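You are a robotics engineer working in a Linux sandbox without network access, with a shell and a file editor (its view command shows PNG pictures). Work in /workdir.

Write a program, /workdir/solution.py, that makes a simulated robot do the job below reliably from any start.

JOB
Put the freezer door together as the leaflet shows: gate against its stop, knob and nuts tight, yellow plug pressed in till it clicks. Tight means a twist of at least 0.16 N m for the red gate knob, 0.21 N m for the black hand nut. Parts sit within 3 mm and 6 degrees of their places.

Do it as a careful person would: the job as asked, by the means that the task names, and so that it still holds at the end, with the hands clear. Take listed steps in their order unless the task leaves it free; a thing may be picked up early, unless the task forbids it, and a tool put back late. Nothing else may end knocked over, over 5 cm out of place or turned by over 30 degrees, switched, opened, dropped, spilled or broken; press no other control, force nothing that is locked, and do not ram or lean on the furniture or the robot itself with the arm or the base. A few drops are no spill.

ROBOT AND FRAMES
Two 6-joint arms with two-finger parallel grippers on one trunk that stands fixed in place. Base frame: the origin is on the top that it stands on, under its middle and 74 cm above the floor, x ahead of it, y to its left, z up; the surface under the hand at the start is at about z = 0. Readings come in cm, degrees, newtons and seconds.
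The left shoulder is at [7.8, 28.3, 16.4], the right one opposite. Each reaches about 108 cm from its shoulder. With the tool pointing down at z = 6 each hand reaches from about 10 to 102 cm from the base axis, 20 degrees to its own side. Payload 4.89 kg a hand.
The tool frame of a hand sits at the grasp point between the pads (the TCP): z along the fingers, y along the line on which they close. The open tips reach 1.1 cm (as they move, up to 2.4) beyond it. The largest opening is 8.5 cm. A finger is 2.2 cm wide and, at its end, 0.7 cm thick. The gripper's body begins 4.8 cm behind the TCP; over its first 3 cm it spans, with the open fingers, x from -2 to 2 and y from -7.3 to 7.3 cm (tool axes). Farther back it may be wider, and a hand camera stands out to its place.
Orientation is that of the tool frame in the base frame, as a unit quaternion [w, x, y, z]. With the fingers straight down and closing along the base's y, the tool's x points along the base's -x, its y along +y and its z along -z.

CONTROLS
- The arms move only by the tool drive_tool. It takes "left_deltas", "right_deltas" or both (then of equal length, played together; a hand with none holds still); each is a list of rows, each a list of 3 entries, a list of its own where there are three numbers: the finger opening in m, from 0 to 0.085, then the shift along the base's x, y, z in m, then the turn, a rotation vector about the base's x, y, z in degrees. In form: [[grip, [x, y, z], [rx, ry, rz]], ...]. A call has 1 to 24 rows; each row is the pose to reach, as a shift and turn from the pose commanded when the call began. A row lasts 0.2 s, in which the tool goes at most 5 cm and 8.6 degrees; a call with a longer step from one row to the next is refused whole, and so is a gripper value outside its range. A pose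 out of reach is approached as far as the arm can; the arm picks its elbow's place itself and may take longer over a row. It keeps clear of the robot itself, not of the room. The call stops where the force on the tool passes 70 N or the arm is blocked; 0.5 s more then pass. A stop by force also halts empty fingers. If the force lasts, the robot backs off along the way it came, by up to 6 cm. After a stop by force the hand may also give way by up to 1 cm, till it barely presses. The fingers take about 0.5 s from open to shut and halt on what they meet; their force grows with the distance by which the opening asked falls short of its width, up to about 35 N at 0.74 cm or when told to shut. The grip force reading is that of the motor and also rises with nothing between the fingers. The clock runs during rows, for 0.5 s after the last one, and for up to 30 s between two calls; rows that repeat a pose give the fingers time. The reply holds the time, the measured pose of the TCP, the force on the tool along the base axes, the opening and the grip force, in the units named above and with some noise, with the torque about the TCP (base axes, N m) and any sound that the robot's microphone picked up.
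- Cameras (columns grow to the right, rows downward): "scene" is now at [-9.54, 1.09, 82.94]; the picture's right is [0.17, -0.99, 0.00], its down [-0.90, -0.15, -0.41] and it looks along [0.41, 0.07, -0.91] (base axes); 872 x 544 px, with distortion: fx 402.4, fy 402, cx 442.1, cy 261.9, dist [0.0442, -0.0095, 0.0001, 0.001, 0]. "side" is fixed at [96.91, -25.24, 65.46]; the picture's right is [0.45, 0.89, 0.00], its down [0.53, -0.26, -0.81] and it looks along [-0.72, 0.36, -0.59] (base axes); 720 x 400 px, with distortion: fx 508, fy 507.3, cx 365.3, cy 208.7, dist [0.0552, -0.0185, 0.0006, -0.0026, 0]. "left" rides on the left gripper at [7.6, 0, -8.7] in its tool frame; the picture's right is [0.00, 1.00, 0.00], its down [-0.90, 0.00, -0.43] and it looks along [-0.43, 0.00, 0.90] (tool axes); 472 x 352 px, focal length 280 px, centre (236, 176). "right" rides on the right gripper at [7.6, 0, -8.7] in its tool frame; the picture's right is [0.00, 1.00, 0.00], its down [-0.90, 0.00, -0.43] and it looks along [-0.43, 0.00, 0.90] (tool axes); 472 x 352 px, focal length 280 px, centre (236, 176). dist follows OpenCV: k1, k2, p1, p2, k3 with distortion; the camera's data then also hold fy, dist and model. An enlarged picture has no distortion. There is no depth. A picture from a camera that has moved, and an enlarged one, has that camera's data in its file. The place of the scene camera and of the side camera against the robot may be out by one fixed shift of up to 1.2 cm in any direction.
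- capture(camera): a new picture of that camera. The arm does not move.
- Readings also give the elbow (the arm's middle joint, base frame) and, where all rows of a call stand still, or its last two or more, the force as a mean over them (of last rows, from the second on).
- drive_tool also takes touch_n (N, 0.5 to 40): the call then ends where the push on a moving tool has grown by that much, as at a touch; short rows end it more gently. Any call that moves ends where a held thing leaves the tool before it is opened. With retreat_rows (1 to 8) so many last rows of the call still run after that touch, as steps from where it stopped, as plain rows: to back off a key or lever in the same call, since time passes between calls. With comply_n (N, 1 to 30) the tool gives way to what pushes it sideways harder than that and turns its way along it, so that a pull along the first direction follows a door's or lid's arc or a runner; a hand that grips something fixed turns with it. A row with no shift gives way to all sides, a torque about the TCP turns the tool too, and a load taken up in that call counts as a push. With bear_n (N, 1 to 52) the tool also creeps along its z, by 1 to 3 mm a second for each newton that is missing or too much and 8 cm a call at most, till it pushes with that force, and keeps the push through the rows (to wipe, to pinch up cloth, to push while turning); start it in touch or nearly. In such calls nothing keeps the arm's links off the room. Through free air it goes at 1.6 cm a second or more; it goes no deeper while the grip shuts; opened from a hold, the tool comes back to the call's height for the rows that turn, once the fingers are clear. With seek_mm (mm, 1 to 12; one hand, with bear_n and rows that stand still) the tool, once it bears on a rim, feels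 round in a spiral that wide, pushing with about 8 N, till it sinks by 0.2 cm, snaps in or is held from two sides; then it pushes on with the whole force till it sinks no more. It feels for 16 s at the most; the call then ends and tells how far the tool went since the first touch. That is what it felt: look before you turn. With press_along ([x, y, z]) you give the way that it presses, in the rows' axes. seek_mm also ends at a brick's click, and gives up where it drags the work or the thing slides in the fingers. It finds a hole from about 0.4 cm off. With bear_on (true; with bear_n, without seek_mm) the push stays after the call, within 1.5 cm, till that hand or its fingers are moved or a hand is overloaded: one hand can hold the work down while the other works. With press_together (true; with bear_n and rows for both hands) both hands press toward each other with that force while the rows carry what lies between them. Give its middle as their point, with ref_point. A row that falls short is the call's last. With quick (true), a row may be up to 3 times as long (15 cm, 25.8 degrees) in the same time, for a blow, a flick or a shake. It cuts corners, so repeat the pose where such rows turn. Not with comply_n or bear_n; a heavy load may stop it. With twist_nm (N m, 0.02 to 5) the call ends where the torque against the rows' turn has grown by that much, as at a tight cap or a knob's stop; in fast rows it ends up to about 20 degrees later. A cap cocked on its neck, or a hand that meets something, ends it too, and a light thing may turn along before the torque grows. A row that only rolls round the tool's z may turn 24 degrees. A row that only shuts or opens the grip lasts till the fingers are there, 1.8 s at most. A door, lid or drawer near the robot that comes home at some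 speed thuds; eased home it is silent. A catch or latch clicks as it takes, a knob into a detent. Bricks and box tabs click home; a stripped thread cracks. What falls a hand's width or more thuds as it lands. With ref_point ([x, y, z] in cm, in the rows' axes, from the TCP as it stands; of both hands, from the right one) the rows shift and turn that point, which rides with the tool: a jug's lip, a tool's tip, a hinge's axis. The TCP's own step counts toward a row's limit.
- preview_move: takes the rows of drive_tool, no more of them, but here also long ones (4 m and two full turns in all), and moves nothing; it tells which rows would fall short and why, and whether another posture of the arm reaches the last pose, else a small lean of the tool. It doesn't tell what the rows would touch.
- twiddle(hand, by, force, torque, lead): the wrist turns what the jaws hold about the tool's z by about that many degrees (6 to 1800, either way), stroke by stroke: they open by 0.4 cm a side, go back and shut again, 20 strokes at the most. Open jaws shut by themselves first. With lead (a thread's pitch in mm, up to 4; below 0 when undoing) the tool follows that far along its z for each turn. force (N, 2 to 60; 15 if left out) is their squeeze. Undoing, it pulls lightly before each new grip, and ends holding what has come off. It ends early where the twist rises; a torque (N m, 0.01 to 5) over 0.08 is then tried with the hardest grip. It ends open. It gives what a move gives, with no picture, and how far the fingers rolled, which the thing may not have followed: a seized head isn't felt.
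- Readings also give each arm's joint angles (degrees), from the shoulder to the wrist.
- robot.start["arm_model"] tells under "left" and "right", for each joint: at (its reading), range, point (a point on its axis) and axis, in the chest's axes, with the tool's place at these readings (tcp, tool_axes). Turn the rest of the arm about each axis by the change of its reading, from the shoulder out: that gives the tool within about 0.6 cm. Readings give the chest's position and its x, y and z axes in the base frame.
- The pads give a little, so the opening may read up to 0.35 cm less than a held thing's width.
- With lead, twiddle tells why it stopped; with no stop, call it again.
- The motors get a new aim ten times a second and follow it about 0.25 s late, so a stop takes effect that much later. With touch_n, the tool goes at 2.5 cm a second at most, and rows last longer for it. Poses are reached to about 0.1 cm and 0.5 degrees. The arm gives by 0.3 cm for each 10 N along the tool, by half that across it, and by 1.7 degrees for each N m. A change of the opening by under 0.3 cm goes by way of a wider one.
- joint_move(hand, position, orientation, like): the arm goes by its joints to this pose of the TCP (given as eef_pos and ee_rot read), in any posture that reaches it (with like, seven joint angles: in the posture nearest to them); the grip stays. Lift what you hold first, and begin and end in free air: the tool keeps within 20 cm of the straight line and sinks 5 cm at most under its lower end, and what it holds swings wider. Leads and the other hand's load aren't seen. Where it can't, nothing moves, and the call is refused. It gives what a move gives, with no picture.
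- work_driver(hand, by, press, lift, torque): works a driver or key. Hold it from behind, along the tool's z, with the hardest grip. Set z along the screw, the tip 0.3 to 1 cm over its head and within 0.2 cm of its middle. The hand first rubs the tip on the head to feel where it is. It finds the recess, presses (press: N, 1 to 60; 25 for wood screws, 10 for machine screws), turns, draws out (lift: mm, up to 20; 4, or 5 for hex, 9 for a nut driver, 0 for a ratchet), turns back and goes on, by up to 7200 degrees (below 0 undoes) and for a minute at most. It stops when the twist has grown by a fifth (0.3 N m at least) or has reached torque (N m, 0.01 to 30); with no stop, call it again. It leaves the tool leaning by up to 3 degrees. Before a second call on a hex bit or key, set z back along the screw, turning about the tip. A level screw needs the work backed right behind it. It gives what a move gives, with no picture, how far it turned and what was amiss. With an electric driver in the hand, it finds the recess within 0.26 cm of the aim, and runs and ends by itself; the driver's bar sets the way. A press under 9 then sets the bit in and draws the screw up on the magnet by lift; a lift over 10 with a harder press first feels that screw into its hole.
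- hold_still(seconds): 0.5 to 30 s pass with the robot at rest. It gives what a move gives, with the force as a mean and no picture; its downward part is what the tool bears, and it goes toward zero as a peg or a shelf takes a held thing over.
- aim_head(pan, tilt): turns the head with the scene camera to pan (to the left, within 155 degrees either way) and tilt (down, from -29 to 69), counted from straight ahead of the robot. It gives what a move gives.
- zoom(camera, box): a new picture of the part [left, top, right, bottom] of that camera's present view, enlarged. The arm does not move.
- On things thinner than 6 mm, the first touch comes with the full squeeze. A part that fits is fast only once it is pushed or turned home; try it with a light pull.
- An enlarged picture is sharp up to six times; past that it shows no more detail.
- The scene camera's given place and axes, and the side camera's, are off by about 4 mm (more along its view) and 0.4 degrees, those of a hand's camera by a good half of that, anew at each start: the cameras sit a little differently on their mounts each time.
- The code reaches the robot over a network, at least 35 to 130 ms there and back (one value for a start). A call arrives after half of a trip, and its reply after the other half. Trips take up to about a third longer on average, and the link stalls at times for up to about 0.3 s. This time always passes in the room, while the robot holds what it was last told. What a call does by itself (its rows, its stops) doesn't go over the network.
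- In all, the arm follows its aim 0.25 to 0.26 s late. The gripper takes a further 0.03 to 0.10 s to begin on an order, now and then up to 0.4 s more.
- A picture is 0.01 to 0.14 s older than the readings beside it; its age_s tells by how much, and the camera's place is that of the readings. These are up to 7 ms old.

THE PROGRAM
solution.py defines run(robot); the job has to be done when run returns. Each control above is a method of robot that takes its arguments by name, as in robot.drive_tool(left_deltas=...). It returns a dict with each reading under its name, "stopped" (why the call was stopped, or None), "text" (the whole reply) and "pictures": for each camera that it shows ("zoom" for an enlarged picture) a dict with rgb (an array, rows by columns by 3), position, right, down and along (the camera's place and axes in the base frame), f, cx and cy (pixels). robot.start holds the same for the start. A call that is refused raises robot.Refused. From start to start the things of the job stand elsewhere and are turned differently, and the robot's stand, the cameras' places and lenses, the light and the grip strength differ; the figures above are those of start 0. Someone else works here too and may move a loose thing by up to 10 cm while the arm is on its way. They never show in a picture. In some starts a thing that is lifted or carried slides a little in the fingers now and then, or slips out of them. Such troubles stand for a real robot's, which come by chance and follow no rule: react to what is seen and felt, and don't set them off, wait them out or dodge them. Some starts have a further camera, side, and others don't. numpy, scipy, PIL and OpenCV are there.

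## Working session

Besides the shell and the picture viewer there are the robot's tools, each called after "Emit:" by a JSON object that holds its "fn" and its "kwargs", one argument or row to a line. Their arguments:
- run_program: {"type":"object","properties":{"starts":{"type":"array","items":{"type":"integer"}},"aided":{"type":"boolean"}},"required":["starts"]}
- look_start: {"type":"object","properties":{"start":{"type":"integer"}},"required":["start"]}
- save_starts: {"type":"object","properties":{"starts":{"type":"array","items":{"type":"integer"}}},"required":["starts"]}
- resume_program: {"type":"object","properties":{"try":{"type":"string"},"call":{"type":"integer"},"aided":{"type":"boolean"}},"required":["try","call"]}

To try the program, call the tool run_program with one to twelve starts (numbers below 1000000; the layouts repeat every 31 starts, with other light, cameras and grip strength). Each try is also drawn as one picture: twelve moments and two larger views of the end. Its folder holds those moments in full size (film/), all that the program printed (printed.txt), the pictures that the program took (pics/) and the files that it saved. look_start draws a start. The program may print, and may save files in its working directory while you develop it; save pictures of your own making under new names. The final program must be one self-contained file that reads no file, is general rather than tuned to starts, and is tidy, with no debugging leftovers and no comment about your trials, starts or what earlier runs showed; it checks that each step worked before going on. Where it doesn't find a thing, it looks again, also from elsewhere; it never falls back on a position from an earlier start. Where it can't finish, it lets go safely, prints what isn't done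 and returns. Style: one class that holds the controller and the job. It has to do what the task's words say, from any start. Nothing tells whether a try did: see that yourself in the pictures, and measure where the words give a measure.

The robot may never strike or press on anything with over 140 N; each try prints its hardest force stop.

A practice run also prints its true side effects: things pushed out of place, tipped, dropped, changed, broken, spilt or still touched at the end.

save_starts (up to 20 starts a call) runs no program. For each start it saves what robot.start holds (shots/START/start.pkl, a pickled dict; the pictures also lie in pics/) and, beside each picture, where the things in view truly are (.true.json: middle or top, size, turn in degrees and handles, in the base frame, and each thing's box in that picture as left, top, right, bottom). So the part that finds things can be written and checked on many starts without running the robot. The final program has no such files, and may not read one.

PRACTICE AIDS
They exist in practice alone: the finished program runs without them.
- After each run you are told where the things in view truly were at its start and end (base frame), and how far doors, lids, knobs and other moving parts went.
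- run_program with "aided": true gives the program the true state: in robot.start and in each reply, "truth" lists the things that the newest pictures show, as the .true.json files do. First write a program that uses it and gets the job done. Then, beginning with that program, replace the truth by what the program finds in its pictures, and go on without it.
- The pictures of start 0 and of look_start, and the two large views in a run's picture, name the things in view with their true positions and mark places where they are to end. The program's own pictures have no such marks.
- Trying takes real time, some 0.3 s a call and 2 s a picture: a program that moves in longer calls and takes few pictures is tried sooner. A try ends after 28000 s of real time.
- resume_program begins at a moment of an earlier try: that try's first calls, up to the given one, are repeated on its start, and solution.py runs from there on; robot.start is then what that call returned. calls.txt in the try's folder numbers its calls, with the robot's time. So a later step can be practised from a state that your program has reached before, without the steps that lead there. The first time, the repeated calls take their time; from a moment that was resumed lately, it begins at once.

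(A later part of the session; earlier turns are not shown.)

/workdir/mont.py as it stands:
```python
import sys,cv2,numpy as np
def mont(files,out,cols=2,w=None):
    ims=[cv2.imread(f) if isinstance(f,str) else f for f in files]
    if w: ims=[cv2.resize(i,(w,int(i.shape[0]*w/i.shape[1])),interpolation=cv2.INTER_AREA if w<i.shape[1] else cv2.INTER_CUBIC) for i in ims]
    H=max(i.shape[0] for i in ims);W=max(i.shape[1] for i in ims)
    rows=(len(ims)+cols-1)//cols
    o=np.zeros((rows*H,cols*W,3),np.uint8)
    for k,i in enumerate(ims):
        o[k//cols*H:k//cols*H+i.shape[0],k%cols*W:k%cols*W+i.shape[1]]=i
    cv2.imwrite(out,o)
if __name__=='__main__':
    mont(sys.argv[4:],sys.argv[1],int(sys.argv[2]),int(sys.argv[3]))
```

```bash
cd /workdir && ls && cat mk.sh && cat src/00_head.py src/05_shapes.py
```

```text
base.py
cal1.npy
cal1.pkl
cal1.py
cal2.py
dev.py
exp.py
feas.py
fit.py
geo1.py
geo2.py
kin.py
mk.sh
mont.py
pics
runs
shots
show.sh
solution.py
src
start0
t_shapes.py
t_wall.py
truth.py
vis.py
walls.pkl
#!/bin/bash
cd /workdir; cat src/00_head.py src/10_motion.py src/20_plan.py dev.py ${1:-exp.py} > solution.py; python3 -c "import ast;ast.parse(open('solution.py').read())"
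"""Assembles the freezer door as its leaflet shows. Lengths are in cm, angles in degrees, poses are 4 x 4."""
from itertools import islice, product
from types import SimpleNamespace as Record

import cv2
import numpy as np
from numpy.linalg import inv, norm
from scipy.ndimage import gaussian_filter1d
from scipy.spatial.transform import Rotation

HANDS = ("left", "right")
OTHER = {"left": "right", "right": "left"}
SIDE = {"left": 1.0, "right": -1.0}
UP = np.array([0.0, 0.0, 1.0])

# The arms: base axis, shoulder height, link lengths, and the wrist's offsets.
BASE_X, BASE_Y, SHOULDER_Z = 6.0, 42.0, 16.4
UPPER_ARM, FOREARM, WRIST_OUT, WRIST_ASIDE, TOOL_LENGTH = 42.5, 39.2, 10.0, 13.4, 24.2
TOOL_DOWN = np.diag([-1.0, 1.0, -1.0])
MAX_ROLL = 155.0

# A hand camera's nominal pose (right, down, along, place) in the tool frame.
HAND_CAMERA = np.array([[0.0, -0.9026, -0.4305, 7.6], [1.0, 0.0, 0.0, 0.0], [0.0, -0.4305, 0.9026, -8.7], [0, 0, 0, 1]])

# The leaflet's board.
LEAFLET_HALF_WIDTH, LEAFLET_LENGTH, LEAFLET_SLOPE = 21.0, 30.0, 62.0


# ---------------------------------------------------------------------- poses

def spin(vector):
    return Rotation.from_rotvec(vector, degrees=True).as_matrix()


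def rotvec(matrix):
    return Rotation.from_matrix(matrix).as_rotvec(degrees=True)


def about_z(angle):
    return spin(np.multiply.outer(angle, UP))


def wrap(angle, period=360.0):
    return (angle + period / 2) % period - period / 2


def unit(vector):
    return vector / np.maximum(norm(vector, axis=-1, keepdims=True), 1e-12)


def frame(position=(0.0, 0.0, 0.0), axes=np.eye(3)):
    pose = np.zeros(np.broadcast_shapes(np.shape(position)[:-1], np.shape(axes)[:-2]) + (4, 4))
    pose[..., :3, :3], pose[..., :3, 3], pose[..., 3, 3] = axes, position, 1.0
    return pose


def place(pose, points):
    return points @ pose[:3, :3].T + pose[:3, 3]


def raised(pose, height):
    return frame(np.multiply.outer(height, UP)) @ pose


def yaw_of(pose):
    """The turn about the vertical, by the y axis, which stays level in a tool that leans."""
    return np.degrees(np.arctan2(-pose[0, 1], pose[1, 1]))


def tilt_of(pose):
    return np.degrees(np.arccos(np.clip(pose[2, 2], -1.0, 1.0)))


def tool_axes(yaw, lean=0.0):
    """The tool pointing down, its camera looking toward yaw; lean swings the fingers that way too."""
    return about_z(yaw) @ spin([0.0, -lean, 0.0]) @ TOOL_DOWN


def tip_reach(opening):
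    """How far the fingertips reach beyond the TCP."""
    return 2.4 - 1.3 * (opening / 8.5) ** 2.5


# ---------------------------------------------------------------------- shapes

def solid(rings, spacing=0.25):
    """The faces of a body given as a closed loop of rings, and points along their edges."""
    onward = np.roll(rings, -1, 0)
    corners = np.stack([rings, np.roll(rings, -1, 1), np.roll(onward, -1, 1), onward], 2)
    normals = unit(np.cross(corners[:, :, 2] - corners[:, :, 0], corners[:, :, 3] - corners[:, :, 1]))
    starts = np.concatenate([rings, rings]).reshape(-1, 3)
    spans = np.concatenate([corners[:, :, 1], onward]).reshape(-1, 3) - starts
    sides = np.concatenate([np.stack([normals, np.roll(normals, 1, axis)], 2) for axis in (0, 1)]).reshape(-1, 2, 3)
    counts = np.ceil(norm(spans, axis=1) / spacing - 0.2).astype(int)
    edge = np.repeat(np.arange(len(counts)), counts)
    share = (np.arange(len(edge)) - np.repeat(np.cumsum(counts) - counts, counts) + 0.5) / counts[edge]
    broad = norm(np.cross(corners[:, :, 2] - corners[:, :, 0], corners[:, :, 3] - corners[:, :, 1]), axis=2) > 0.01
    return starts[edge] + share[:, None] * spans[edge], unit(spans[edge]), sides[edge], corners[broad], normals[broad]


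def turned(profile, at=(0.0, 0.0), count=24, lobes=0.0, spacing=0.25):
    """A body of revolution, from its (radius, height) profile; lobes flutes what lies beyond a radius of 1.2."""
    radius, height = np.array(profile, float).T[:, :, None]
    angle = np.arange(count) * 2 * np.pi / count
    radius = np.maximum(radius, 0.001) - lobes * (radius > 1.2) * np.cos(6 * angle)
    return solid(np.stack([at[0] + radius * np.cos(angle), at[1] + radius * np.sin(angle), height + 0 * angle], 2), spacing)


def pin(x, y, radius, bottom, top, count=16):
    return turned([(0, bottom), (radius, bottom), (radius, top), (0, top)], (x, y), count)


def block(x0, x1, y0, y1, bottom, top, corner=0.0, slope=0.0, spacing=0.25):
    """A box, with rounded upright corners or with a top that falls along y."""
    angle = np.radians(np.arange(4)[:, None] * 90.0 + (np.linspace(0, 90, 5) if corner else [0.0]))
    x = (np.array([x1 - corner, x0 + corner, x0 + corner, x1 - corner])[:, None] + corner * np.cos(angle)).ravel()
    y = (np.array([y1 - corner, y1 - corner, y0 + corner, y0 + corner])[:, None] + corner * np.sin(angle)).ravel()
    lower, upper = np.c_[x, y, bottom + 0 * x], np.c_[x, y, top - slope * (y - y0)]
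    inner = [ring.mean(0) + 0.001 * (ring - ring.mean(0)) for ring in (lower, upper)]
    return solid(np.array([inner[0], lower, upper, inner[1]]), spacing)


def shape(*solids, pose=np.eye(4)):
    """Joins solids. cloud holds all of their points, points only those that can show as an edge."""
    points, tangents, sides, corners, normals = (np.concatenate(part) @ pose[:3, :3].T for part in zip(*solids))
    points, corners = points + pose[:3, 3], corners + pose[:3, 3]
    evenness = (sides[:, 0] * sides[:, 1]).sum(1)
    bent, sharp = evenness < 0.9995, evenness < 0.6
    middle = (points.min(0) + points.max(0)) / 2
    return Record(cloud=points, points=points[bent], tangents=tangents[bent], sides=sides[bent], sharp=sharp[bent],
                  skin=points[~sharp], skin_normals=sides[~sharp, 0], corners=corners, normals=normals,
                  middle=middle, radius=norm(points - middle, axis=1).max())


def both(make):
    return [make(side) for side in (1.0, -1.0)]


def strip(side, inner, outer, *rest, **options):
    return block(*sorted([side * inner, side * outer]), *rest, **options)


# The plate's frame has its origin on the bench under the disc's middle; the lugs point along -x, the filler along +y.
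STUD_X, PORT_Y, FILLER_Y, PIN_X, PIN_Y, GATE_Y, KNOB_Y = 5.3, -4.8, 8.2, 3.5, -9.8, -3.5, 3.2
PLATE_TOP = 1.7

SHAPES = {
    "plate": shape(turned([(0, 1.69), (12.0, 1.69), (12.0, 1.7), (0, 1.7)], count=120, spacing=0.7),
                   pin(0, PORT_Y, 2.72, 1.69, 1.75, 32), pin(0, FILLER_Y, 1.82, 1.69, 1.75, 32),
                   *both(lambda s: block(-14.31, -11.6, 4.5 * s - 1.1, 4.5 * s + 1.1, 1.65, 1.66, corner=0.7)),
                   *both(lambda s: pin(-13.2, 4.5 * s, 0.35, 1.69, 1.75, 10)),
                   *both(lambda s: strip(s, 2.97, 3.56, -8.0, 3.0, 3.12, 3.13, spacing=1.0)),
                   *both(lambda s: strip(s, 1.52, 2.97, -1.2, 3.0, 2.55, 2.56, spacing=0.7)),
                   block(-1.2, 1.2, -8.4, -8.1, 3.09, 3.1, spacing=0.7),
                   *both(lambda s: pin(STUD_X * s, PORT_Y, 0.38, 3.2, 8.0, 10)),
                   *both(lambda s: pin(PIN_X * s, PIN_Y, 0.29, 3.04, 3.05, 8))),
    "leaflet": shape(block(0.0, LEAFLET_LENGTH, -LEAFLET_HALF_WIDTH, LEAFLET_HALF_WIDTH, -0.01, 0.0, spacing=1.0),
                     pose=frame(axes=spin([0.0, -LEAFLET_SLOPE, 0.0]))),
    "seal": shape(turned([(2.03, 0), (2.63, 0), (2.63, 1.57), (2.03, 1.57)], count=36)),
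    "gate": shape(block(-2.9, 2.9, -4.6, 4.6, 0.0, 0.57, corner=0.35), block(-1.6, 1.6, 2.1, 4.3, 0.5, 2.58),
                  pin(0, KNOB_Y, 0.28, 2.5, 3.6, 12)),
    "knob": shape(turned([(0.3, 0), (1.05, 0), (1.46, 0.9), (1.46, 1.95), (1.07, 2.75), (0.8, 2.9), (0, 2.9), (0, 1), (0.3, 1)])),
    "bar": shape(block(-6.58, 6.58, -1.09, 1.09, 0.0, 1.2, corner=0.8), *both(lambda s: pin(STUD_X * s, 0, 0.476, -0.05, 1.25))),
    "spring": shape(turned([(0.49, 0), (0.71, 0), (0.71, 1.95), (0.49, 1.95)], count=20)),
    "nut": shape(turned([(0.435, 0), (0.75, 0), (0.75, 0.6), (1.525, 0.6), (1.525, 1.72), (0.435, 1.78)], count=36, lobes=0.08)),
    "chute": shape(block(-4.41, 4.41, -0.9, 0.9, 0.0, 0.59, corner=0.6), block(-2.4, 2.4, -0.9, -0.6, 0.5, 4.97),
                   *both(lambda s: strip(s, 2.1, 2.4, -0.6, 0.9, 0.5, 4.9, slope=0.73)),
                   *both(lambda s: pin(PIN_X * s, 0, 0.36, -0.05, 0.64, 12))),
    "neck": shape(turned([(1.5, 0), (1.75, 0), (1.75, 0.63), (2.14, 0.63), (2.14, 4.83), (1.92, 4.83), (1.92, 1.0), (1.5, 0.9)],
                         count=36)),
    "plug": shape(turned([(0, 0), (1.6, 0), (1.85, 0.7), (2.4, 0.7), (2.4, 1.07), (0.9, 1.07), (0.9, 2.62), (0, 2.65)], count=36)),
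}


def hand_boxes(opening):
    """Boxes (low and high corner, tool frame) that cover the +y finger's pad, backing and knuckle, and half the palm."""
    tip, half = tip_reach(opening), opening / 2
    return np.array([[[-1.1, half, tip - 3.8], [1.1, half + 0.7, tip]],
                     [[-1.1, half, tip - 4.4], [1.1, half + 1.4, tip - 0.7]],
                     [[-1.8, half + 0.1, tip - 6.5], [1.8, half + 3.1, tip - 4.2]],
                     [[-2.0, 0.0, -8.5], [2.0, 6.2 + 0.13 * opening, -4.8]]])


def outline(body, eye):
    """Which of a shape's edge points show as edges from the eye, both in the shape's frame."""
    facing = np.einsum("ijk,ik->ij", body.sides, eye - body.points) > 0
    edges = np.flatnonzero((facing[:, 0] != facing[:, 1]) | (body.sharp & facing[:, 0]))
    front = (body.normals * (eye - body.corners[:, 0])).sum(1) > 0
    rays, normals = body.corners[front] - eye, body.normals[front]
    sight = body.points[edges] - eye
    covered = (sight @ np.cross(rays, np.roll(rays, -1, 1)).reshape(-1, 3).T).reshape(len(edges), -1, 4).max(2) < 0
    behind = sight @ normals.T - (rays[:, 0] * normals).sum(1) < -0.03
    return edges[~(covered & behind).any(1)]
```

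```bash
cd /workdir && cat src/06_parts.py src/07_pictures.py src/10_motion.py src/20_plan.py
```

```text
# ---------------------------------------------------------------------- parts

def holds(spots, yaws, width, opening, tip, depth):
    """Ways to grip an upright part: where, at which yaws, how wide it is there, and the heights of tip and contact."""
    return [Record(spot=np.array([*spot, depth]), yaw=yaw, width=width, opening=opening, tip=tip)
            for spot, yaw in product(spots, yaws)]


AROUND = np.arange(0.0, 360.0, 30.0)

# colour; period: the turn after which it looks the same (0 if round); turns: those that it may be seated with.
PARTS = {
    "plate": Record(colour="grey", period=360.0),
    "leaflet": Record(colour="white", period=360.0),
    "seal": Record(colour="red", period=0.0, turns=AROUND,
                   holds=[way for yaw in AROUND
                          for way in holds([2.18 * about_z(yaw)[:2, 1]], [yaw, yaw + 180], 0.9, 2.4, 0.92, 1.4)]),
    "gate": Record(colour="white", period=360.0, turns=[0.0],
                   holds=holds([(0, KNOB_Y)], [90, 270], 3.2, 4.6, 0.85, 1.8) + holds([(0, KNOB_Y)], [0, 180], 2.2, 3.6, 0.85, 1.8)),
    "knob": Record(colour="red", period=0.0, turns=AROUND, holds=holds([(0, 0)], AROUND, 2.9, 4.2, 0.45, 1.45)),
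    "bar": Record(colour="grey", period=180.0, turns=[0.0, 180.0], holds=holds([(0, 0)], [0, 180], 2.2, 3.6, 0.35, 0.8)),
    "spring": Record(colour="grey", period=0.0, turns=AROUND, holds=holds([(0, 0)], AROUND, 1.44, 2.8, 0.45, 1.2)),
    "nut": Record(colour="black", period=60.0, turns=AROUND, holds=holds([(0, 0)], AROUND, 3.15, 4.5, 0.45, 1.2)),
    "chute": Record(colour="grey", period=360.0, turns=[0.0],
                    holds=holds([(0, -0.75)], [0, 180], 0.3, 1.8, 2.2, 3.6) + holds([(0, -0.2)], [90, 270], 4.8, 6.2, 1.9, 3.2)),
    "neck": Record(colour="grey", period=0.0, turns=AROUND, holds=holds([(0, 0)], AROUND, 4.26, 5.7, 1.6, 3.0)),
    "plug": Record(colour="yellow", period=0.0, turns=AROUND, holds=holds([(0, 0)], AROUND, 1.78, 3.2, 1.3, 2.0)),
}


# ---------------------------------------------------------------------- pictures

def project(picture, points):
    seen = place(inv(picture.pose), points)
    return picture.centre + picture.f * seen[..., :2] / np.maximum(seen[..., 2:], 1.0)


def ground(picture, pixels, height):
    """Where the rays through these pixels meet a level plane."""
    rays = np.c_[(pixels - picture.centre) / picture.f, np.ones(len(pixels))] @ picture.pose[:3, :3].T
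    eye = picture.pose[:3, 3]
    return eye + rays * (height - eye[2]) / np.minimum(rays[:, 2:], -1e-3)


def cover(picture, mask, points):
    """Marks the hull of these points in a mask of the picture's size."""
    points = points[place(inv(picture.pose), points)[:, 2] > 1.5]
    if len(points) > 2:
        hull = cv2.convexHull(np.clip(project(picture, points), -20000, 20000).round().astype(np.int32))
        cv2.fillConvexPoly(mask, hull, 1)


def ramp(value, low, high):
    return np.clip((value - low) / (high - low), 0.0, 1.0)


def layers(picture, level):
    """The picture, halved so many times, as maps: how well an edge of each direction fits, and each colour."""
    if level not in picture.layers:
        rgb, blocked = picture.rgb.astype(np.float32), picture.blocked[::2 ** level, ::2 ** level] > 0
        for _ in range(level):
            rgb = cv2.pyrDown(rgb)
        tone = np.log(cv2.GaussianBlur(rgb, (0, 0), 0.7) + 8.0)
        red, green, blue = np.moveaxis(tone - picture.mat, 2, 0)
        warm, light = red - blue, (red + green + blue) / 3
        maps = {"red": ramp(red - green, 0.6, 0.9), "yellow": ramp(green - blue, 0.6, 0.9), "mat": ramp(np.abs(warm), 0.22, 0.12)}
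        maps["grey"] = ramp(warm, 0.12, 0.28) * (1 - np.maximum(maps["red"], maps["yellow"]))
        maps["white"], maps["black"] = maps["grey"] * ramp(light, 0.1, 0.35), maps["grey"] * ramp(light, -0.15, -0.4)
        dx, dy = cv2.Sobel(tone, -1, 1, 0, scale=0.125), cv2.Sobel(tone, -1, 0, 1, scale=0.125)
        total, edges = (dx * dx + dy * dy).sum(2), []
        for angle in np.arange(8) * np.pi / 8:
            across = ((dx * np.float32(np.cos(angle)) + dy * np.float32(np.sin(angle))) ** 2).sum(2)
            edges.append(np.where(blocked, np.float32(UNSEEN), (across / (total + 0.05 ** 2)) ** 2))
        maps["edges"], maps["blocked"] = np.array(edges), blocked
        picture.layers[level] = maps
    return picture.layers[level]



class Setback(Exception):
    """A step did not go as planned."""


class DoorAssembler:
    """The controller for both arms, and the job."""

    def __init__(self, robot):
        self.robot = robot
        self.state = robot.start
        self.opening = {hand: 8.5 for hand in HANDS}
        self.head_pan = robot.start["head pan, tilt"][0]
        self.walls = (-57.0, 57.0)
        self.leaflet = None

    # ------------------------------------------------------------------ readings and moves

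    def call(self, control, **arguments):
        reply = getattr(self.robot, control)(**arguments)
        if "left_eef_pos" in reply:
            self.state = reply
        return reply

    def pose(self, hand):
        w, x, y, z = self.state[hand + "_ee_rot"]
        return np.array(self.state[hand + "_eef_pos"]), Rotation.from_quat([x, y, z, w]).as_matrix()

    def width(self, hand):
        return self.state[hand + "_gripper_width"]

    def force(self, hand):
        return np.array(self.state[hand + "_force"])

    def rows(self, hand, positions, axes):
        here, facing = self.pose(hand)
        rows, last = [], np.zeros(3)
        for position, turned in zip(positions, axes):
            turn = rotvec(turned @ facing.T)
            if np.linalg.norm(turn - last) > 180.0:
                turn = turn - 360.0 * unit(turn)
            rows.append([self.opening[hand] / 100, ((position - here) / 100).tolist(), turn.tolist()])
            last = turn
        return rows

    def follow(self, hand, positions, axes, hold=0, **options):
        """Drives through the poses, and tells why the tool stopped early if it did."""
        for first in range(0, len(positions), 20):
            rows = self.rows(hand, positions[first:first + 20], axes[first:first + 20])
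            if first + 20 >= len(positions):
                rows += rows[-1:] * hold
            stopped = self.call("drive_tool", **{hand + "_deltas": rows}, **options)["stopped"]
            if stopped:
                return stopped
        return None

    def move(self, hand, position, axes=None, step=4.0, hold=0, **options):
        """Moves the tool in a straight line."""
        here, facing = self.pose(hand)
        turn = np.zeros(3) if axes is None else rotvec(axes @ facing.T)
        count = int(np.ceil(max(np.linalg.norm(position - here) / step, np.linalg.norm(turn) / 7.5, 1.0)))
        share = np.linspace(0, 1, count + 1)[1:, None]
        return self.follow(hand, here + share * (position - here), spin(share * turn) @ facing, hold, **options)

    def shift(self, hand, offset, **options):
        return self.move(hand, self.pose(hand)[0] + offset, **options)

    def stay(self, hand, rows=3, **options):
        row = [self.opening[hand] / 100, [0.0, 0.0, 0.0], [0.0, 0.0, 0.0]]
        return self.call("drive_tool", **{hand + "_deltas": [row] * rows}, **options)

    def grip(self, hand, opening):
        self.opening[hand] = float(np.clip(opening, 0.0, 8.5))
        self.stay(hand, 2)

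    def in_reach(self, hand, positions, axes):
        """Asks the robot whether it can take the tool through these poses."""
        keep = np.unique(np.linspace(len(positions) - 1, 0, min(len(positions), 20)).round().astype(int))
        try:
            reply = self.robot.preview_move(**{hand + "_deltas": self.rows(hand, positions[keep], axes[keep])})
        except self.robot.Refused:
            return False
        return "fall short" not in reply["text"]

    def present(self, hand):
        return self.posture(hand, *self.pose(hand))

    def travel(self, hand, posture, floor=9.0):
        """Takes the arm to a posture through free air."""
        routes = self.routes(hand, self.present(hand), posture, self.opening[hand], self.present(OTHER[hand]), floor)
        for _, route in zip(range(8), routes):
            positions, axes = self.tool_poses(hand, route)
            if self.in_reach(hand, positions, axes):
                if self.follow(hand, positions, axes):
                    raise Setback(f"the {hand} arm was stopped on its way")
                return
        raise Setback(f"the {hand} arm has no clear way")

    # ------------------------------------------------------------------ arm geometry

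    @staticmethod
    def posture(hand, position, axes):
        """A tool pose as (heading, wrist reach, wrist height, roll, lean x, lean y) about the arm's base."""
        wrist = position - TOOL_LENGTH * axes[:, 2] - [BASE_X, BASE_Y * SIDE[hand], 0.0]
        radius = max(np.hypot(*wrist[:2]), WRIST_ASIDE + 1e-6)
        heading = np.degrees(np.arctan2(wrist[1], wrist[0]) + SIDE[hand] * np.arcsin(WRIST_ASIDE / radius))
        local = about_z(-heading) @ axes
        normal = np.cross(-UP, local[:, 2])
        size = np.linalg.norm(normal)
        lean = normal * np.degrees(np.arctan2(size, -local[2, 2])) / max(size, 1e-9)
        upright = spin(-lean) @ local
        roll = np.degrees(np.arctan2(-upright[1, 0], -upright[0, 0]))
        return np.array([heading, np.sqrt(radius ** 2 - WRIST_ASIDE ** 2), wrist[2], roll, lean[0], lean[1]])

    @staticmethod
    def tool_poses(hand, postures):
        """The tool's positions and axes for rows of postures."""
        heading = about_z(postures[:, 0])
        axes = heading @ spin(np.c_[postures[:, 4:6], np.zeros(len(postures))]) @ about_z(postures[:, 3]) @ TOOL_DOWN
        wrist = (postures[:, 1:2] * heading[:, :, 0] - WRIST_ASIDE * SIDE[hand] * heading[:, :, 1]
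                 + postures[:, 2:3] * UP + [BASE_X, BASE_Y * SIDE[hand], 0.0])
        return wrist + TOOL_LENGTH * axes[:, :, 2], axes

    def body(self, hand, postures, opening):
        """Spheres (x, y, z, r) that cover the arm, by section, and which of the postures are in reach."""
        tcp, axes = self.tool_poses(hand, postures)
        x, y, z = axes[:, :, 0], axes[:, :, 1], axes[:, :, 2]
        heading = about_z(postures[:, 0])
        ahead, aside = heading[:, :, 0], SIDE[hand] * heading[:, :, 1]
        foot = np.tile([BASE_X, BASE_Y * SIDE[hand], 0.0], (len(postures), 1))
        shoulder = foot + SHOULDER_Z * UP
        wrist3 = tcp - TOOL_LENGTH * z
        out = unit(SIDE[hand] * np.cross(z, aside))
        wrist2 = wrist3 - WRIST_OUT * out
        wrist1 = wrist2 + 12.7 * aside
        forward, rise = ((wrist1 - shoulder) * ahead).sum(1), wrist1[:, 2] - SHOULDER_Z
        span = np.hypot(forward, rise)
        bend = (UPPER_ARM ** 2 + span ** 2 - FOREARM ** 2) / (2 * UPPER_ARM * span)
        pitch = np.arctan2(rise, forward) + np.arccos(np.clip(bend, -1, 1))
        elbow = shoulder + UPPER_ARM * (np.cos(pitch)[:, None] * ahead + np.sin(pitch)[:, None] * UP)
        reachable = ((span > 13.0) & (span < 81.0) & (postures[:, 1] > 8.0) & (np.abs(postures[:, 3]) <= MAX_ROLL)
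                     & (np.abs(postures[:, 0]) < 165.0))

        def chain(start, end, radius, count):
            centres = start[:, None] + np.linspace(0, 1, count)[:, None] * (end - start)[:, None]
            return np.concatenate([centres, np.full(centres.shape[:2] + (1,), radius)], 2)

        tip, half = tcp + tip_reach(opening) * z, opening / 2
        sections = {
            "trunk": [chain(foot, foot, 7.5, 1), chain(foot + 6 * UP, shoulder + 2 * UP, 6.0, 4),
                      chain(shoulder - 5 * aside, shoulder - 15.8 * aside, 6.0, 3),
                      chain(shoulder - 13.8 * aside, elbow - 13.8 * aside, 5.1, 11)],
            "forearm": [chain(elbow - 14.7 * aside, elbow - 2.7 * aside, 5.6, 4),
                        chain(elbow - 0.7 * aside, wrist1, 4.0, 11)],
            "wrist": [chain(wrist1 + 2 * aside, wrist2, 4.1, 5), chain(wrist2 - out, wrist3 + out, 4.1, 4)],
            "hand": [chain(wrist3 - 2 * z, tcp - 8.5 * z, 4.1, 6),
                     chain(tcp - 4.5 * x - 11 * z, tcp - 4.5 * x - 8 * z, 1.8, 2),
                     chain(tcp + 7.6 * x - 9.3 * z, tcp + 4.5 * x - 12 * z, 2.0, 2)]
                    + [chain(tcp + s * (5.2 + 0.1 * opening) * y - 9.5 * z, tip + s * (half + 1.7) * y - 5.6 * z, 1.6, 3)
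                       for s in (1, -1)],
            "fingers": [chain(tip + s * (half + 0.5) * y - 3.5 * z, tip + s * (half + 0.3) * y - 1.1 * z, 1.1, 3)
                        for s in (1, -1)],
        }
        return {name: np.concatenate(parts, 1) for name, parts in sections.items()}, reachable

    @staticmethod
    def gap(first, second):
        """The least gap, for each posture, between two sets of spheres."""
        first, second = first.astype(np.float32), second.astype(np.float32)
        apart = first[:, :, None, :3] - second[:, None, :, :3]
        distance = np.sqrt(np.einsum("ijkl,ijkl->ijk", apart, apart))
        return (distance - first[:, :, None, 3] - second[:, None, :, 3]).min((1, 2))

    def mast(self):
        """Spheres that cover the head's mast and the bracket that pans with it."""
        ahead = about_z(self.head_pan)[:, 0]
        spheres = [np.r_[2.5 * UP, 5.4]]
        spheres += [np.r_[along * ahead + 10.5 * UP, 2.7] for along in np.linspace(-11.0, 5.0, 6)]
        spheres += [np.r_[-12.0 * t * ahead + (10.0 + 68.0 * t) * UP, 2.2] for t in np.linspace(0.05, 1.0, 18)]
        return np.array(spheres + [np.r_[-9.0 * ahead + 83.0 * UP, 8.0]])[None]

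    def room_gap(self, spheres):
        """The least gap to the walls at the bench's ends and to the leaflet."""
        centres, radius = spheres[..., :3], spheres[..., 3]
        gap = np.minimum(self.walls[1] - centres[..., 1], centres[..., 1] - self.walls[0]) - radius
        if self.leaflet is not None:
            board = (centres - [*self.leaflet[:2], 0.0]) @ about_z(self.leaflet[2]) @ spin([0.0, -LEAFLET_SLOPE, 0.0])
            beyond = np.stack([np.maximum(board[..., 0] - LEAFLET_LENGTH, 0.0),
                               np.maximum(np.abs(board[..., 1]) - LEAFLET_HALF_WIDTH, 0.0),
                               np.maximum(board[..., 2], 0.0)], -1)
            gap = np.minimum(gap, np.linalg.norm(beyond, axis=-1) - radius)
        return gap.min(1)

    def clearance(self, hand, postures, opening, other=None, floor=0.0):
        """For each posture, the room left beyond the margins; below zero it can't be taken.

        other is the other arm's posture; floor is the height that the fingertips must keep.
        """
        postures = np.atleast_2d(postures)
        arm, reachable = self.body(hand, postures, opening)
        whole = np.concatenate(list(arm.values()), 1)
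        tool = np.concatenate([arm["hand"], arm["fingers"]], 1)
        gaps = [self.gap(tool, arm["trunk"]) - 3.0, self.gap(arm["wrist"], arm["trunk"]) - 4.0,
                self.gap(tool[:, 6:], arm["forearm"]) - 3.0, self.gap(whole, self.mast()) - 0.8,
                self.room_gap(whole[:, 5:]) - 1.0, (arm["hand"][..., 2] - arm["hand"][..., 3]).min(1) - 2.0]
        if floor:
            gaps.append((tool[..., 2] - tool[..., 3]).min(1) - floor)
        if other is not None:
            parked = np.concatenate(list(self.body(OTHER[hand], other[None], 4.0)[0].values()), 1)
            gaps.append(self.gap(whole, parked) - 2.4)
        return np.where(reachable, np.min(gaps, 0), -99.0)

    def between(self, hand, first, last):
        """The postures from first to last, in steps that one row of a move can take."""
        ends = self.tool_poses(hand, first + np.linspace(0, 1, 9)[:, None] * (last - first))
        shift = np.linalg.norm(np.diff(ends[0], axis=0), axis=1).max()
        turn = np.linalg.norm(rotvec(ends[1][1:] @ ends[1][:-1].transpose(0, 2, 1)), axis=1).max()
        count = int(np.ceil(max(8 * shift / 4.4, 8 * turn / 7.8, np.abs(last - first)[0] / 7.0, 1.0)))
        return first + np.linspace(0, 1, count + 1)[1:, None] * (last - first)

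    def routes(self, hand, first, last, opening, other, floor):
        """Yields clear ways from one posture to another: straight if it can be, else by way of others."""
        ends = self.clearance(hand, [first, last], opening, other, floor)

        def leg(start, end, least):
            steps = self.between(hand, start, end)
            return steps if self.clearance(hand, steps, opening, other, floor).min() >= least else None

        least = np.minimum(ends - 0.05, 0.0)
        straight = leg(first, last, least.min())
        if straight is not None:
            yield straight
        random = np.random.default_rng(0)
        from_first, to_last = [], []
        for attempt in range(160):
            anchor = (first + random.random() * (last - first), first, last)[attempt % 3]
            via = anchor + random.normal(size=6) * [16, 12, 10, 20, 0, 0] * (0.5 + attempt / 80) + [0, 3, 5, 0, 0, 0]
            if self.clearance(hand, via, opening, other, floor)[0] < 0.5:
                continue
            there, onward = leg(first, via, least[0]), leg(via, last, least[1])
            if there is not None and onward is not None:
                yield np.vstack([there, onward])
            elif there is not None or onward is not None:
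                (from_first if onward is None else to_last).append(there if onward is None else np.vstack([via, onward]))
                pairs = [(there, tail) for tail in to_last] if onward is None else [(head, to_last[-1]) for head in from_first]
                for head, tail in pairs[-6:]:
                    middle = leg(head[-1], tail[0], 0.0)
                    if middle is not None:
                        yield np.vstack([head, middle, tail[1:]])

    def rests(self, hand):
        """Postures in which an idle arm stands upright, the least in the way first."""
        side = SIDE[hand]
        options = np.array([[-side * inward, reach, height, 0.0, 0.0, 0.0]
                            for inward in (60, 45, 75, 30, 90, 15, 105, 0, -20)
                            for reach, height in ((28, 92), (38, 84), (45, 62))], float)
        return options[self.clearance(hand, options, 4.0) > 0.5]
```

```bash
cd /workdir && cat dev.py && cat exp.py && cat show.sh
```

```text
import time, pickle
np.set_printoptions(precision=2, suppress=True, linewidth=170)
def down(yaw, lean=0): return tool_axes(yaw, lean)
class Dev(DoorAssembler):
    show = True
    log = []
    def call(self, control, **k):
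        t = time.time(); r = super().call(control, **k)
        if self.show and 'left_eef_pos' in r:
            h = k.get('hand') or ('left' if 'left_deltas' in k else 'right')
            extra = [l for l in r['text'].split('\n') if l and not l.startswith(('left_', 'right_', 'chest', 'head pan', 'time_s')) and 'joints allow' not in l]
            R = self.pose(h)[1]; w = rotvec(R @ TOOL_DOWN.T @ about_z(-np.degrees(np.arctan2(-R[1,0], -R[0,0]))))
            print(control[:5], h[0], {a: b for a, b in k.items() if 'deltas' not in a and a != 'hand'} or '', 't%.0f' % r['time_s'], r[h+'_eef_pos'], 'yaw%.1f' % np.degrees(np.arctan2(-R[1,0], -R[0,0])), w[:2].round(1), 'F', r[h+'_force'], 'M', r[h+'_moment'], 'w', r[h+'_gripper_width'], r[h+'_gripper_force'], re.sub(r'; the commanded pose[^|]*| \((left|right) hand\)', '', ' | '.join(extra))[:500])
        return r
    def snap(self, cam, X=None, half=6, tag=''):
        if X is None: p = self.robot.capture(camera=cam)['pictures'][cam]
        else:
            if cam in HANDS:
                t, R = self.pose(cam); c = CAMERA_AXES @ (R.T @ (X - t) - CAMERA_AT); f, cx, cy, W, H = 280, 236, 176, 472, 352
            else:
                q = self.pics[cam]; c = np.array([q['right'], q['down'], q['along']]) @ (X - q['position']); f, cx, cy = q['f'], q['cx'], q['cy']; H, W = q['rgb'].shape[:2]
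            w = min(W / 2, half * f / c[2]); hh = w * H / W
            u = np.clip(cx + f * c[0] / c[2], w, W - w); v = np.clip(cy + f * c[1] / c[2], hh, H - hh)
            p = self.robot.zoom(camera=cam, box=[u - w, v - hh, u + w, v + hh])['pictures']['zoom']
        self.log.append(dict(pic=p, cam=cam, tag=tag, poses={h: self.pose(h) for h in HANDS}, w={h: self.width(h) for h in HANDS}))
        cv2.imwrite('s%02d_%s_%s.png' % (len(self.log), cam, tag), p['rgb'][:, :, ::-1])
        return p
    def in_reach(self, hand, positions, axes):
        keep = np.unique(np.linspace(len(positions) - 1, 0, min(len(positions), 20)).round().astype(int))
        try: t = self.robot.preview_move(**{hand + "_deltas": self.rows(hand, positions[keep], axes[keep])})['text']
        except self.robot.Refused as e: t = 'fall short REFUSED ' + str(e)
        if 'fall short' in t: print('PREVIEW', len(positions), t[:400])
        return 'fall short' not in t
    def save(self): pickle.dump(self.log, open('log.pkl', 'wb'))
    def tr(self, name, show=True):
        r = self.robot.capture(camera='scene')
        T = [t for t in r.get('truth', []) if t['name'].endswith(name)]
        for t in T:
            if show: print('   TRUTH', name, (about_z(-PY) @ (np.array(t['centre']) - PL)).round(2), 'yaw', round(wrap(t['yaw'] - PY)), 'tilt', t['tilt'], t.get('foot_top_z'))
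        return T
    def goto(self, h, p, R):
        s = self.show; self.show = False; self.travel(h, self.posture(h, np.array(p, float), R)); self.show = s
    def rest(self, h):
        s = self.show; self.show = False; self.travel(h, self.rests(h)[0]); self.show = s
PL = np.array([32.156, 14.613, 0.]); PY = -87.14
def onp(x, y, z): return PL + about_z(PY) @ [x, y, z]
def dev(robot):
    d = Dev(robot); d.leaflet = np.array([54.9, 14.5, -3.])
    d.pics = dict(side=dict(position=np.array([96.91, -25.24, 65.46]), right=[0.45, 0.89, 0.00], down=[0.53, -0.26, -0.81], along=[-0.72, 0.36, -0.59], f=508, cx=365.3, cy=208.7, rgb=np.zeros((400, 720))))
    for h in HANDS: d.opening[h] = 0 if d.state[h + "_gripper_force"] > 5 else min(8.5, d.width(h) + .04)
    return d
def yawof(d, h):
    R = d.pose(h)[1]; return np.degrees(np.arctan2(-R[1, 0], -R[0, 0]))
def bestyaw(d, h, p, yaws):
    return min(yaws, key=lambda y: abs(d.posture(h, np.array(p, float), down(y))[3]))
def pick(d, h, name, near, off, rel, opening, tipz, w, squeeze=0, aside=0):
    """rel: tool yaws relative to the part (None: any); returns TCP height at the grasp and yaw relative to the part"""
    d.opening[h] = opening; z = tipz + tip_reach(w); c = np.array([*near, 0.]); last = None
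    for i in range(4):
        T = d.tr(name, False) or [t for t in d.robot.capture(camera=h).get('truth', []) if t['name'].endswith(name)]
        t = min(T, key=lambda t: np.hypot(*(t['centre'][:2] - c[:2])))
        c = np.array([*t['centre'][:2], 0.]) + about_z(t['yaw']) @ [*off, 0]
        if last is not None and np.linalg.norm(c - last) < .3: break
        last = c; y = bestyaw(d, h, c + 5 * UP, t['yaw'] + np.array(rel)); R = down(y); g = c + R[:, 1] * aside
        d.goto(h, g + 14 * UP, R); d.move(h, g + (z + 6) * UP, R, hold=1)
    d.snap(h, c + 1.5 * UP, 5, name + '_hover')
    d.move(h, g + z * UP, R, step=2, hold=1)
    d.grip(h, squeeze); z = d.pose(h)[0][2]; d.snap(h, c + 1.5 * UP, 5, name + '_grip')
    d.shift(h, 11 * UP); d.snap(h, c + 12.5 * UP, 5, name + '_up')
    return z, y - t['yaw']
def put(d, h, xy, yaw, z, seat, start, tag, touch=5, seek=True):
    R = down(yaw); g = onp(*xy, 0)
    d.goto(h, g + (z + 10.5) * UP, R); d.move(h, g + (z + start) * UP, R, hold=1); d.snap(h, g + (start + 1) * UP, 7, tag + '_over')
    d.move(h, g + (z + seat - .4) * UP, R, step=.2, touch_n=touch); b = d.pose(h)[0][2] - z; print(tag, 'bottom %.2f' % b); d.tr(tag)
    if seek and b > seat + .25:
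        d.stay(h, 3, bear_n=8, seek_mm=4); b = d.pose(h)[0][2] - z; print(tag, 'bottom %.2f' % b); d.tr(tag)
        if b > seat + .25:
            d.shift(h, (seat - .4 - b) * UP, step=.2, touch_n=touch); b = d.pose(h)[0][2] - z; print(tag, 'bottom %.2f' % b); d.tr(tag)
    d.snap(h, g + (seat + 1) * UP, 7, tag + '_in')
def run(robot):
    global PL, PY
    d = dev(robot); h = 'right'; t0 = time.time(); PL = PL + [-.08, .02, 0]; PY -= .4; z = 3.61
    r = d.stay(h, 3, bear_n=8, seek_mm=4); print(d.pose(h)[0][2] - z); d.tr('plug')
    for f in (12, 18, 25, 32, 40):
        r = d.stay(h, 6, bear_n=f); print(d.pose(h)[0][2] - z, [k for k in r if not k.startswith(('left', 'right'))]); d.tr('plug')
        if 'click' in r['text']: break
    print(r['text'][-200:])
    d.shift(h, .3 * UP, step=.1, touch_n=6); d.tr('plug'); d.tr('neck')
    d.grip(h, 3); d.shift(h, 8 * UP); d.snap(h, onp(0, 0, 3), 30, 'end'); d.snap('side', onp(0, 0, 3), 16, 'end')
    d.save(); print(time.time() - t0)
#!/bin/bash
cd /workdir; r=$(ls -d runs/*|tail -1); cut -c1-${1:-330} $r/printed.txt | head -${2:-40}; ls $r/s*.png >/dev/null 2>&1 && python3 mont.py /tmp/m.png 4 472 $r/s[0-9]*.png; tail -2 $r/calls.txt
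```

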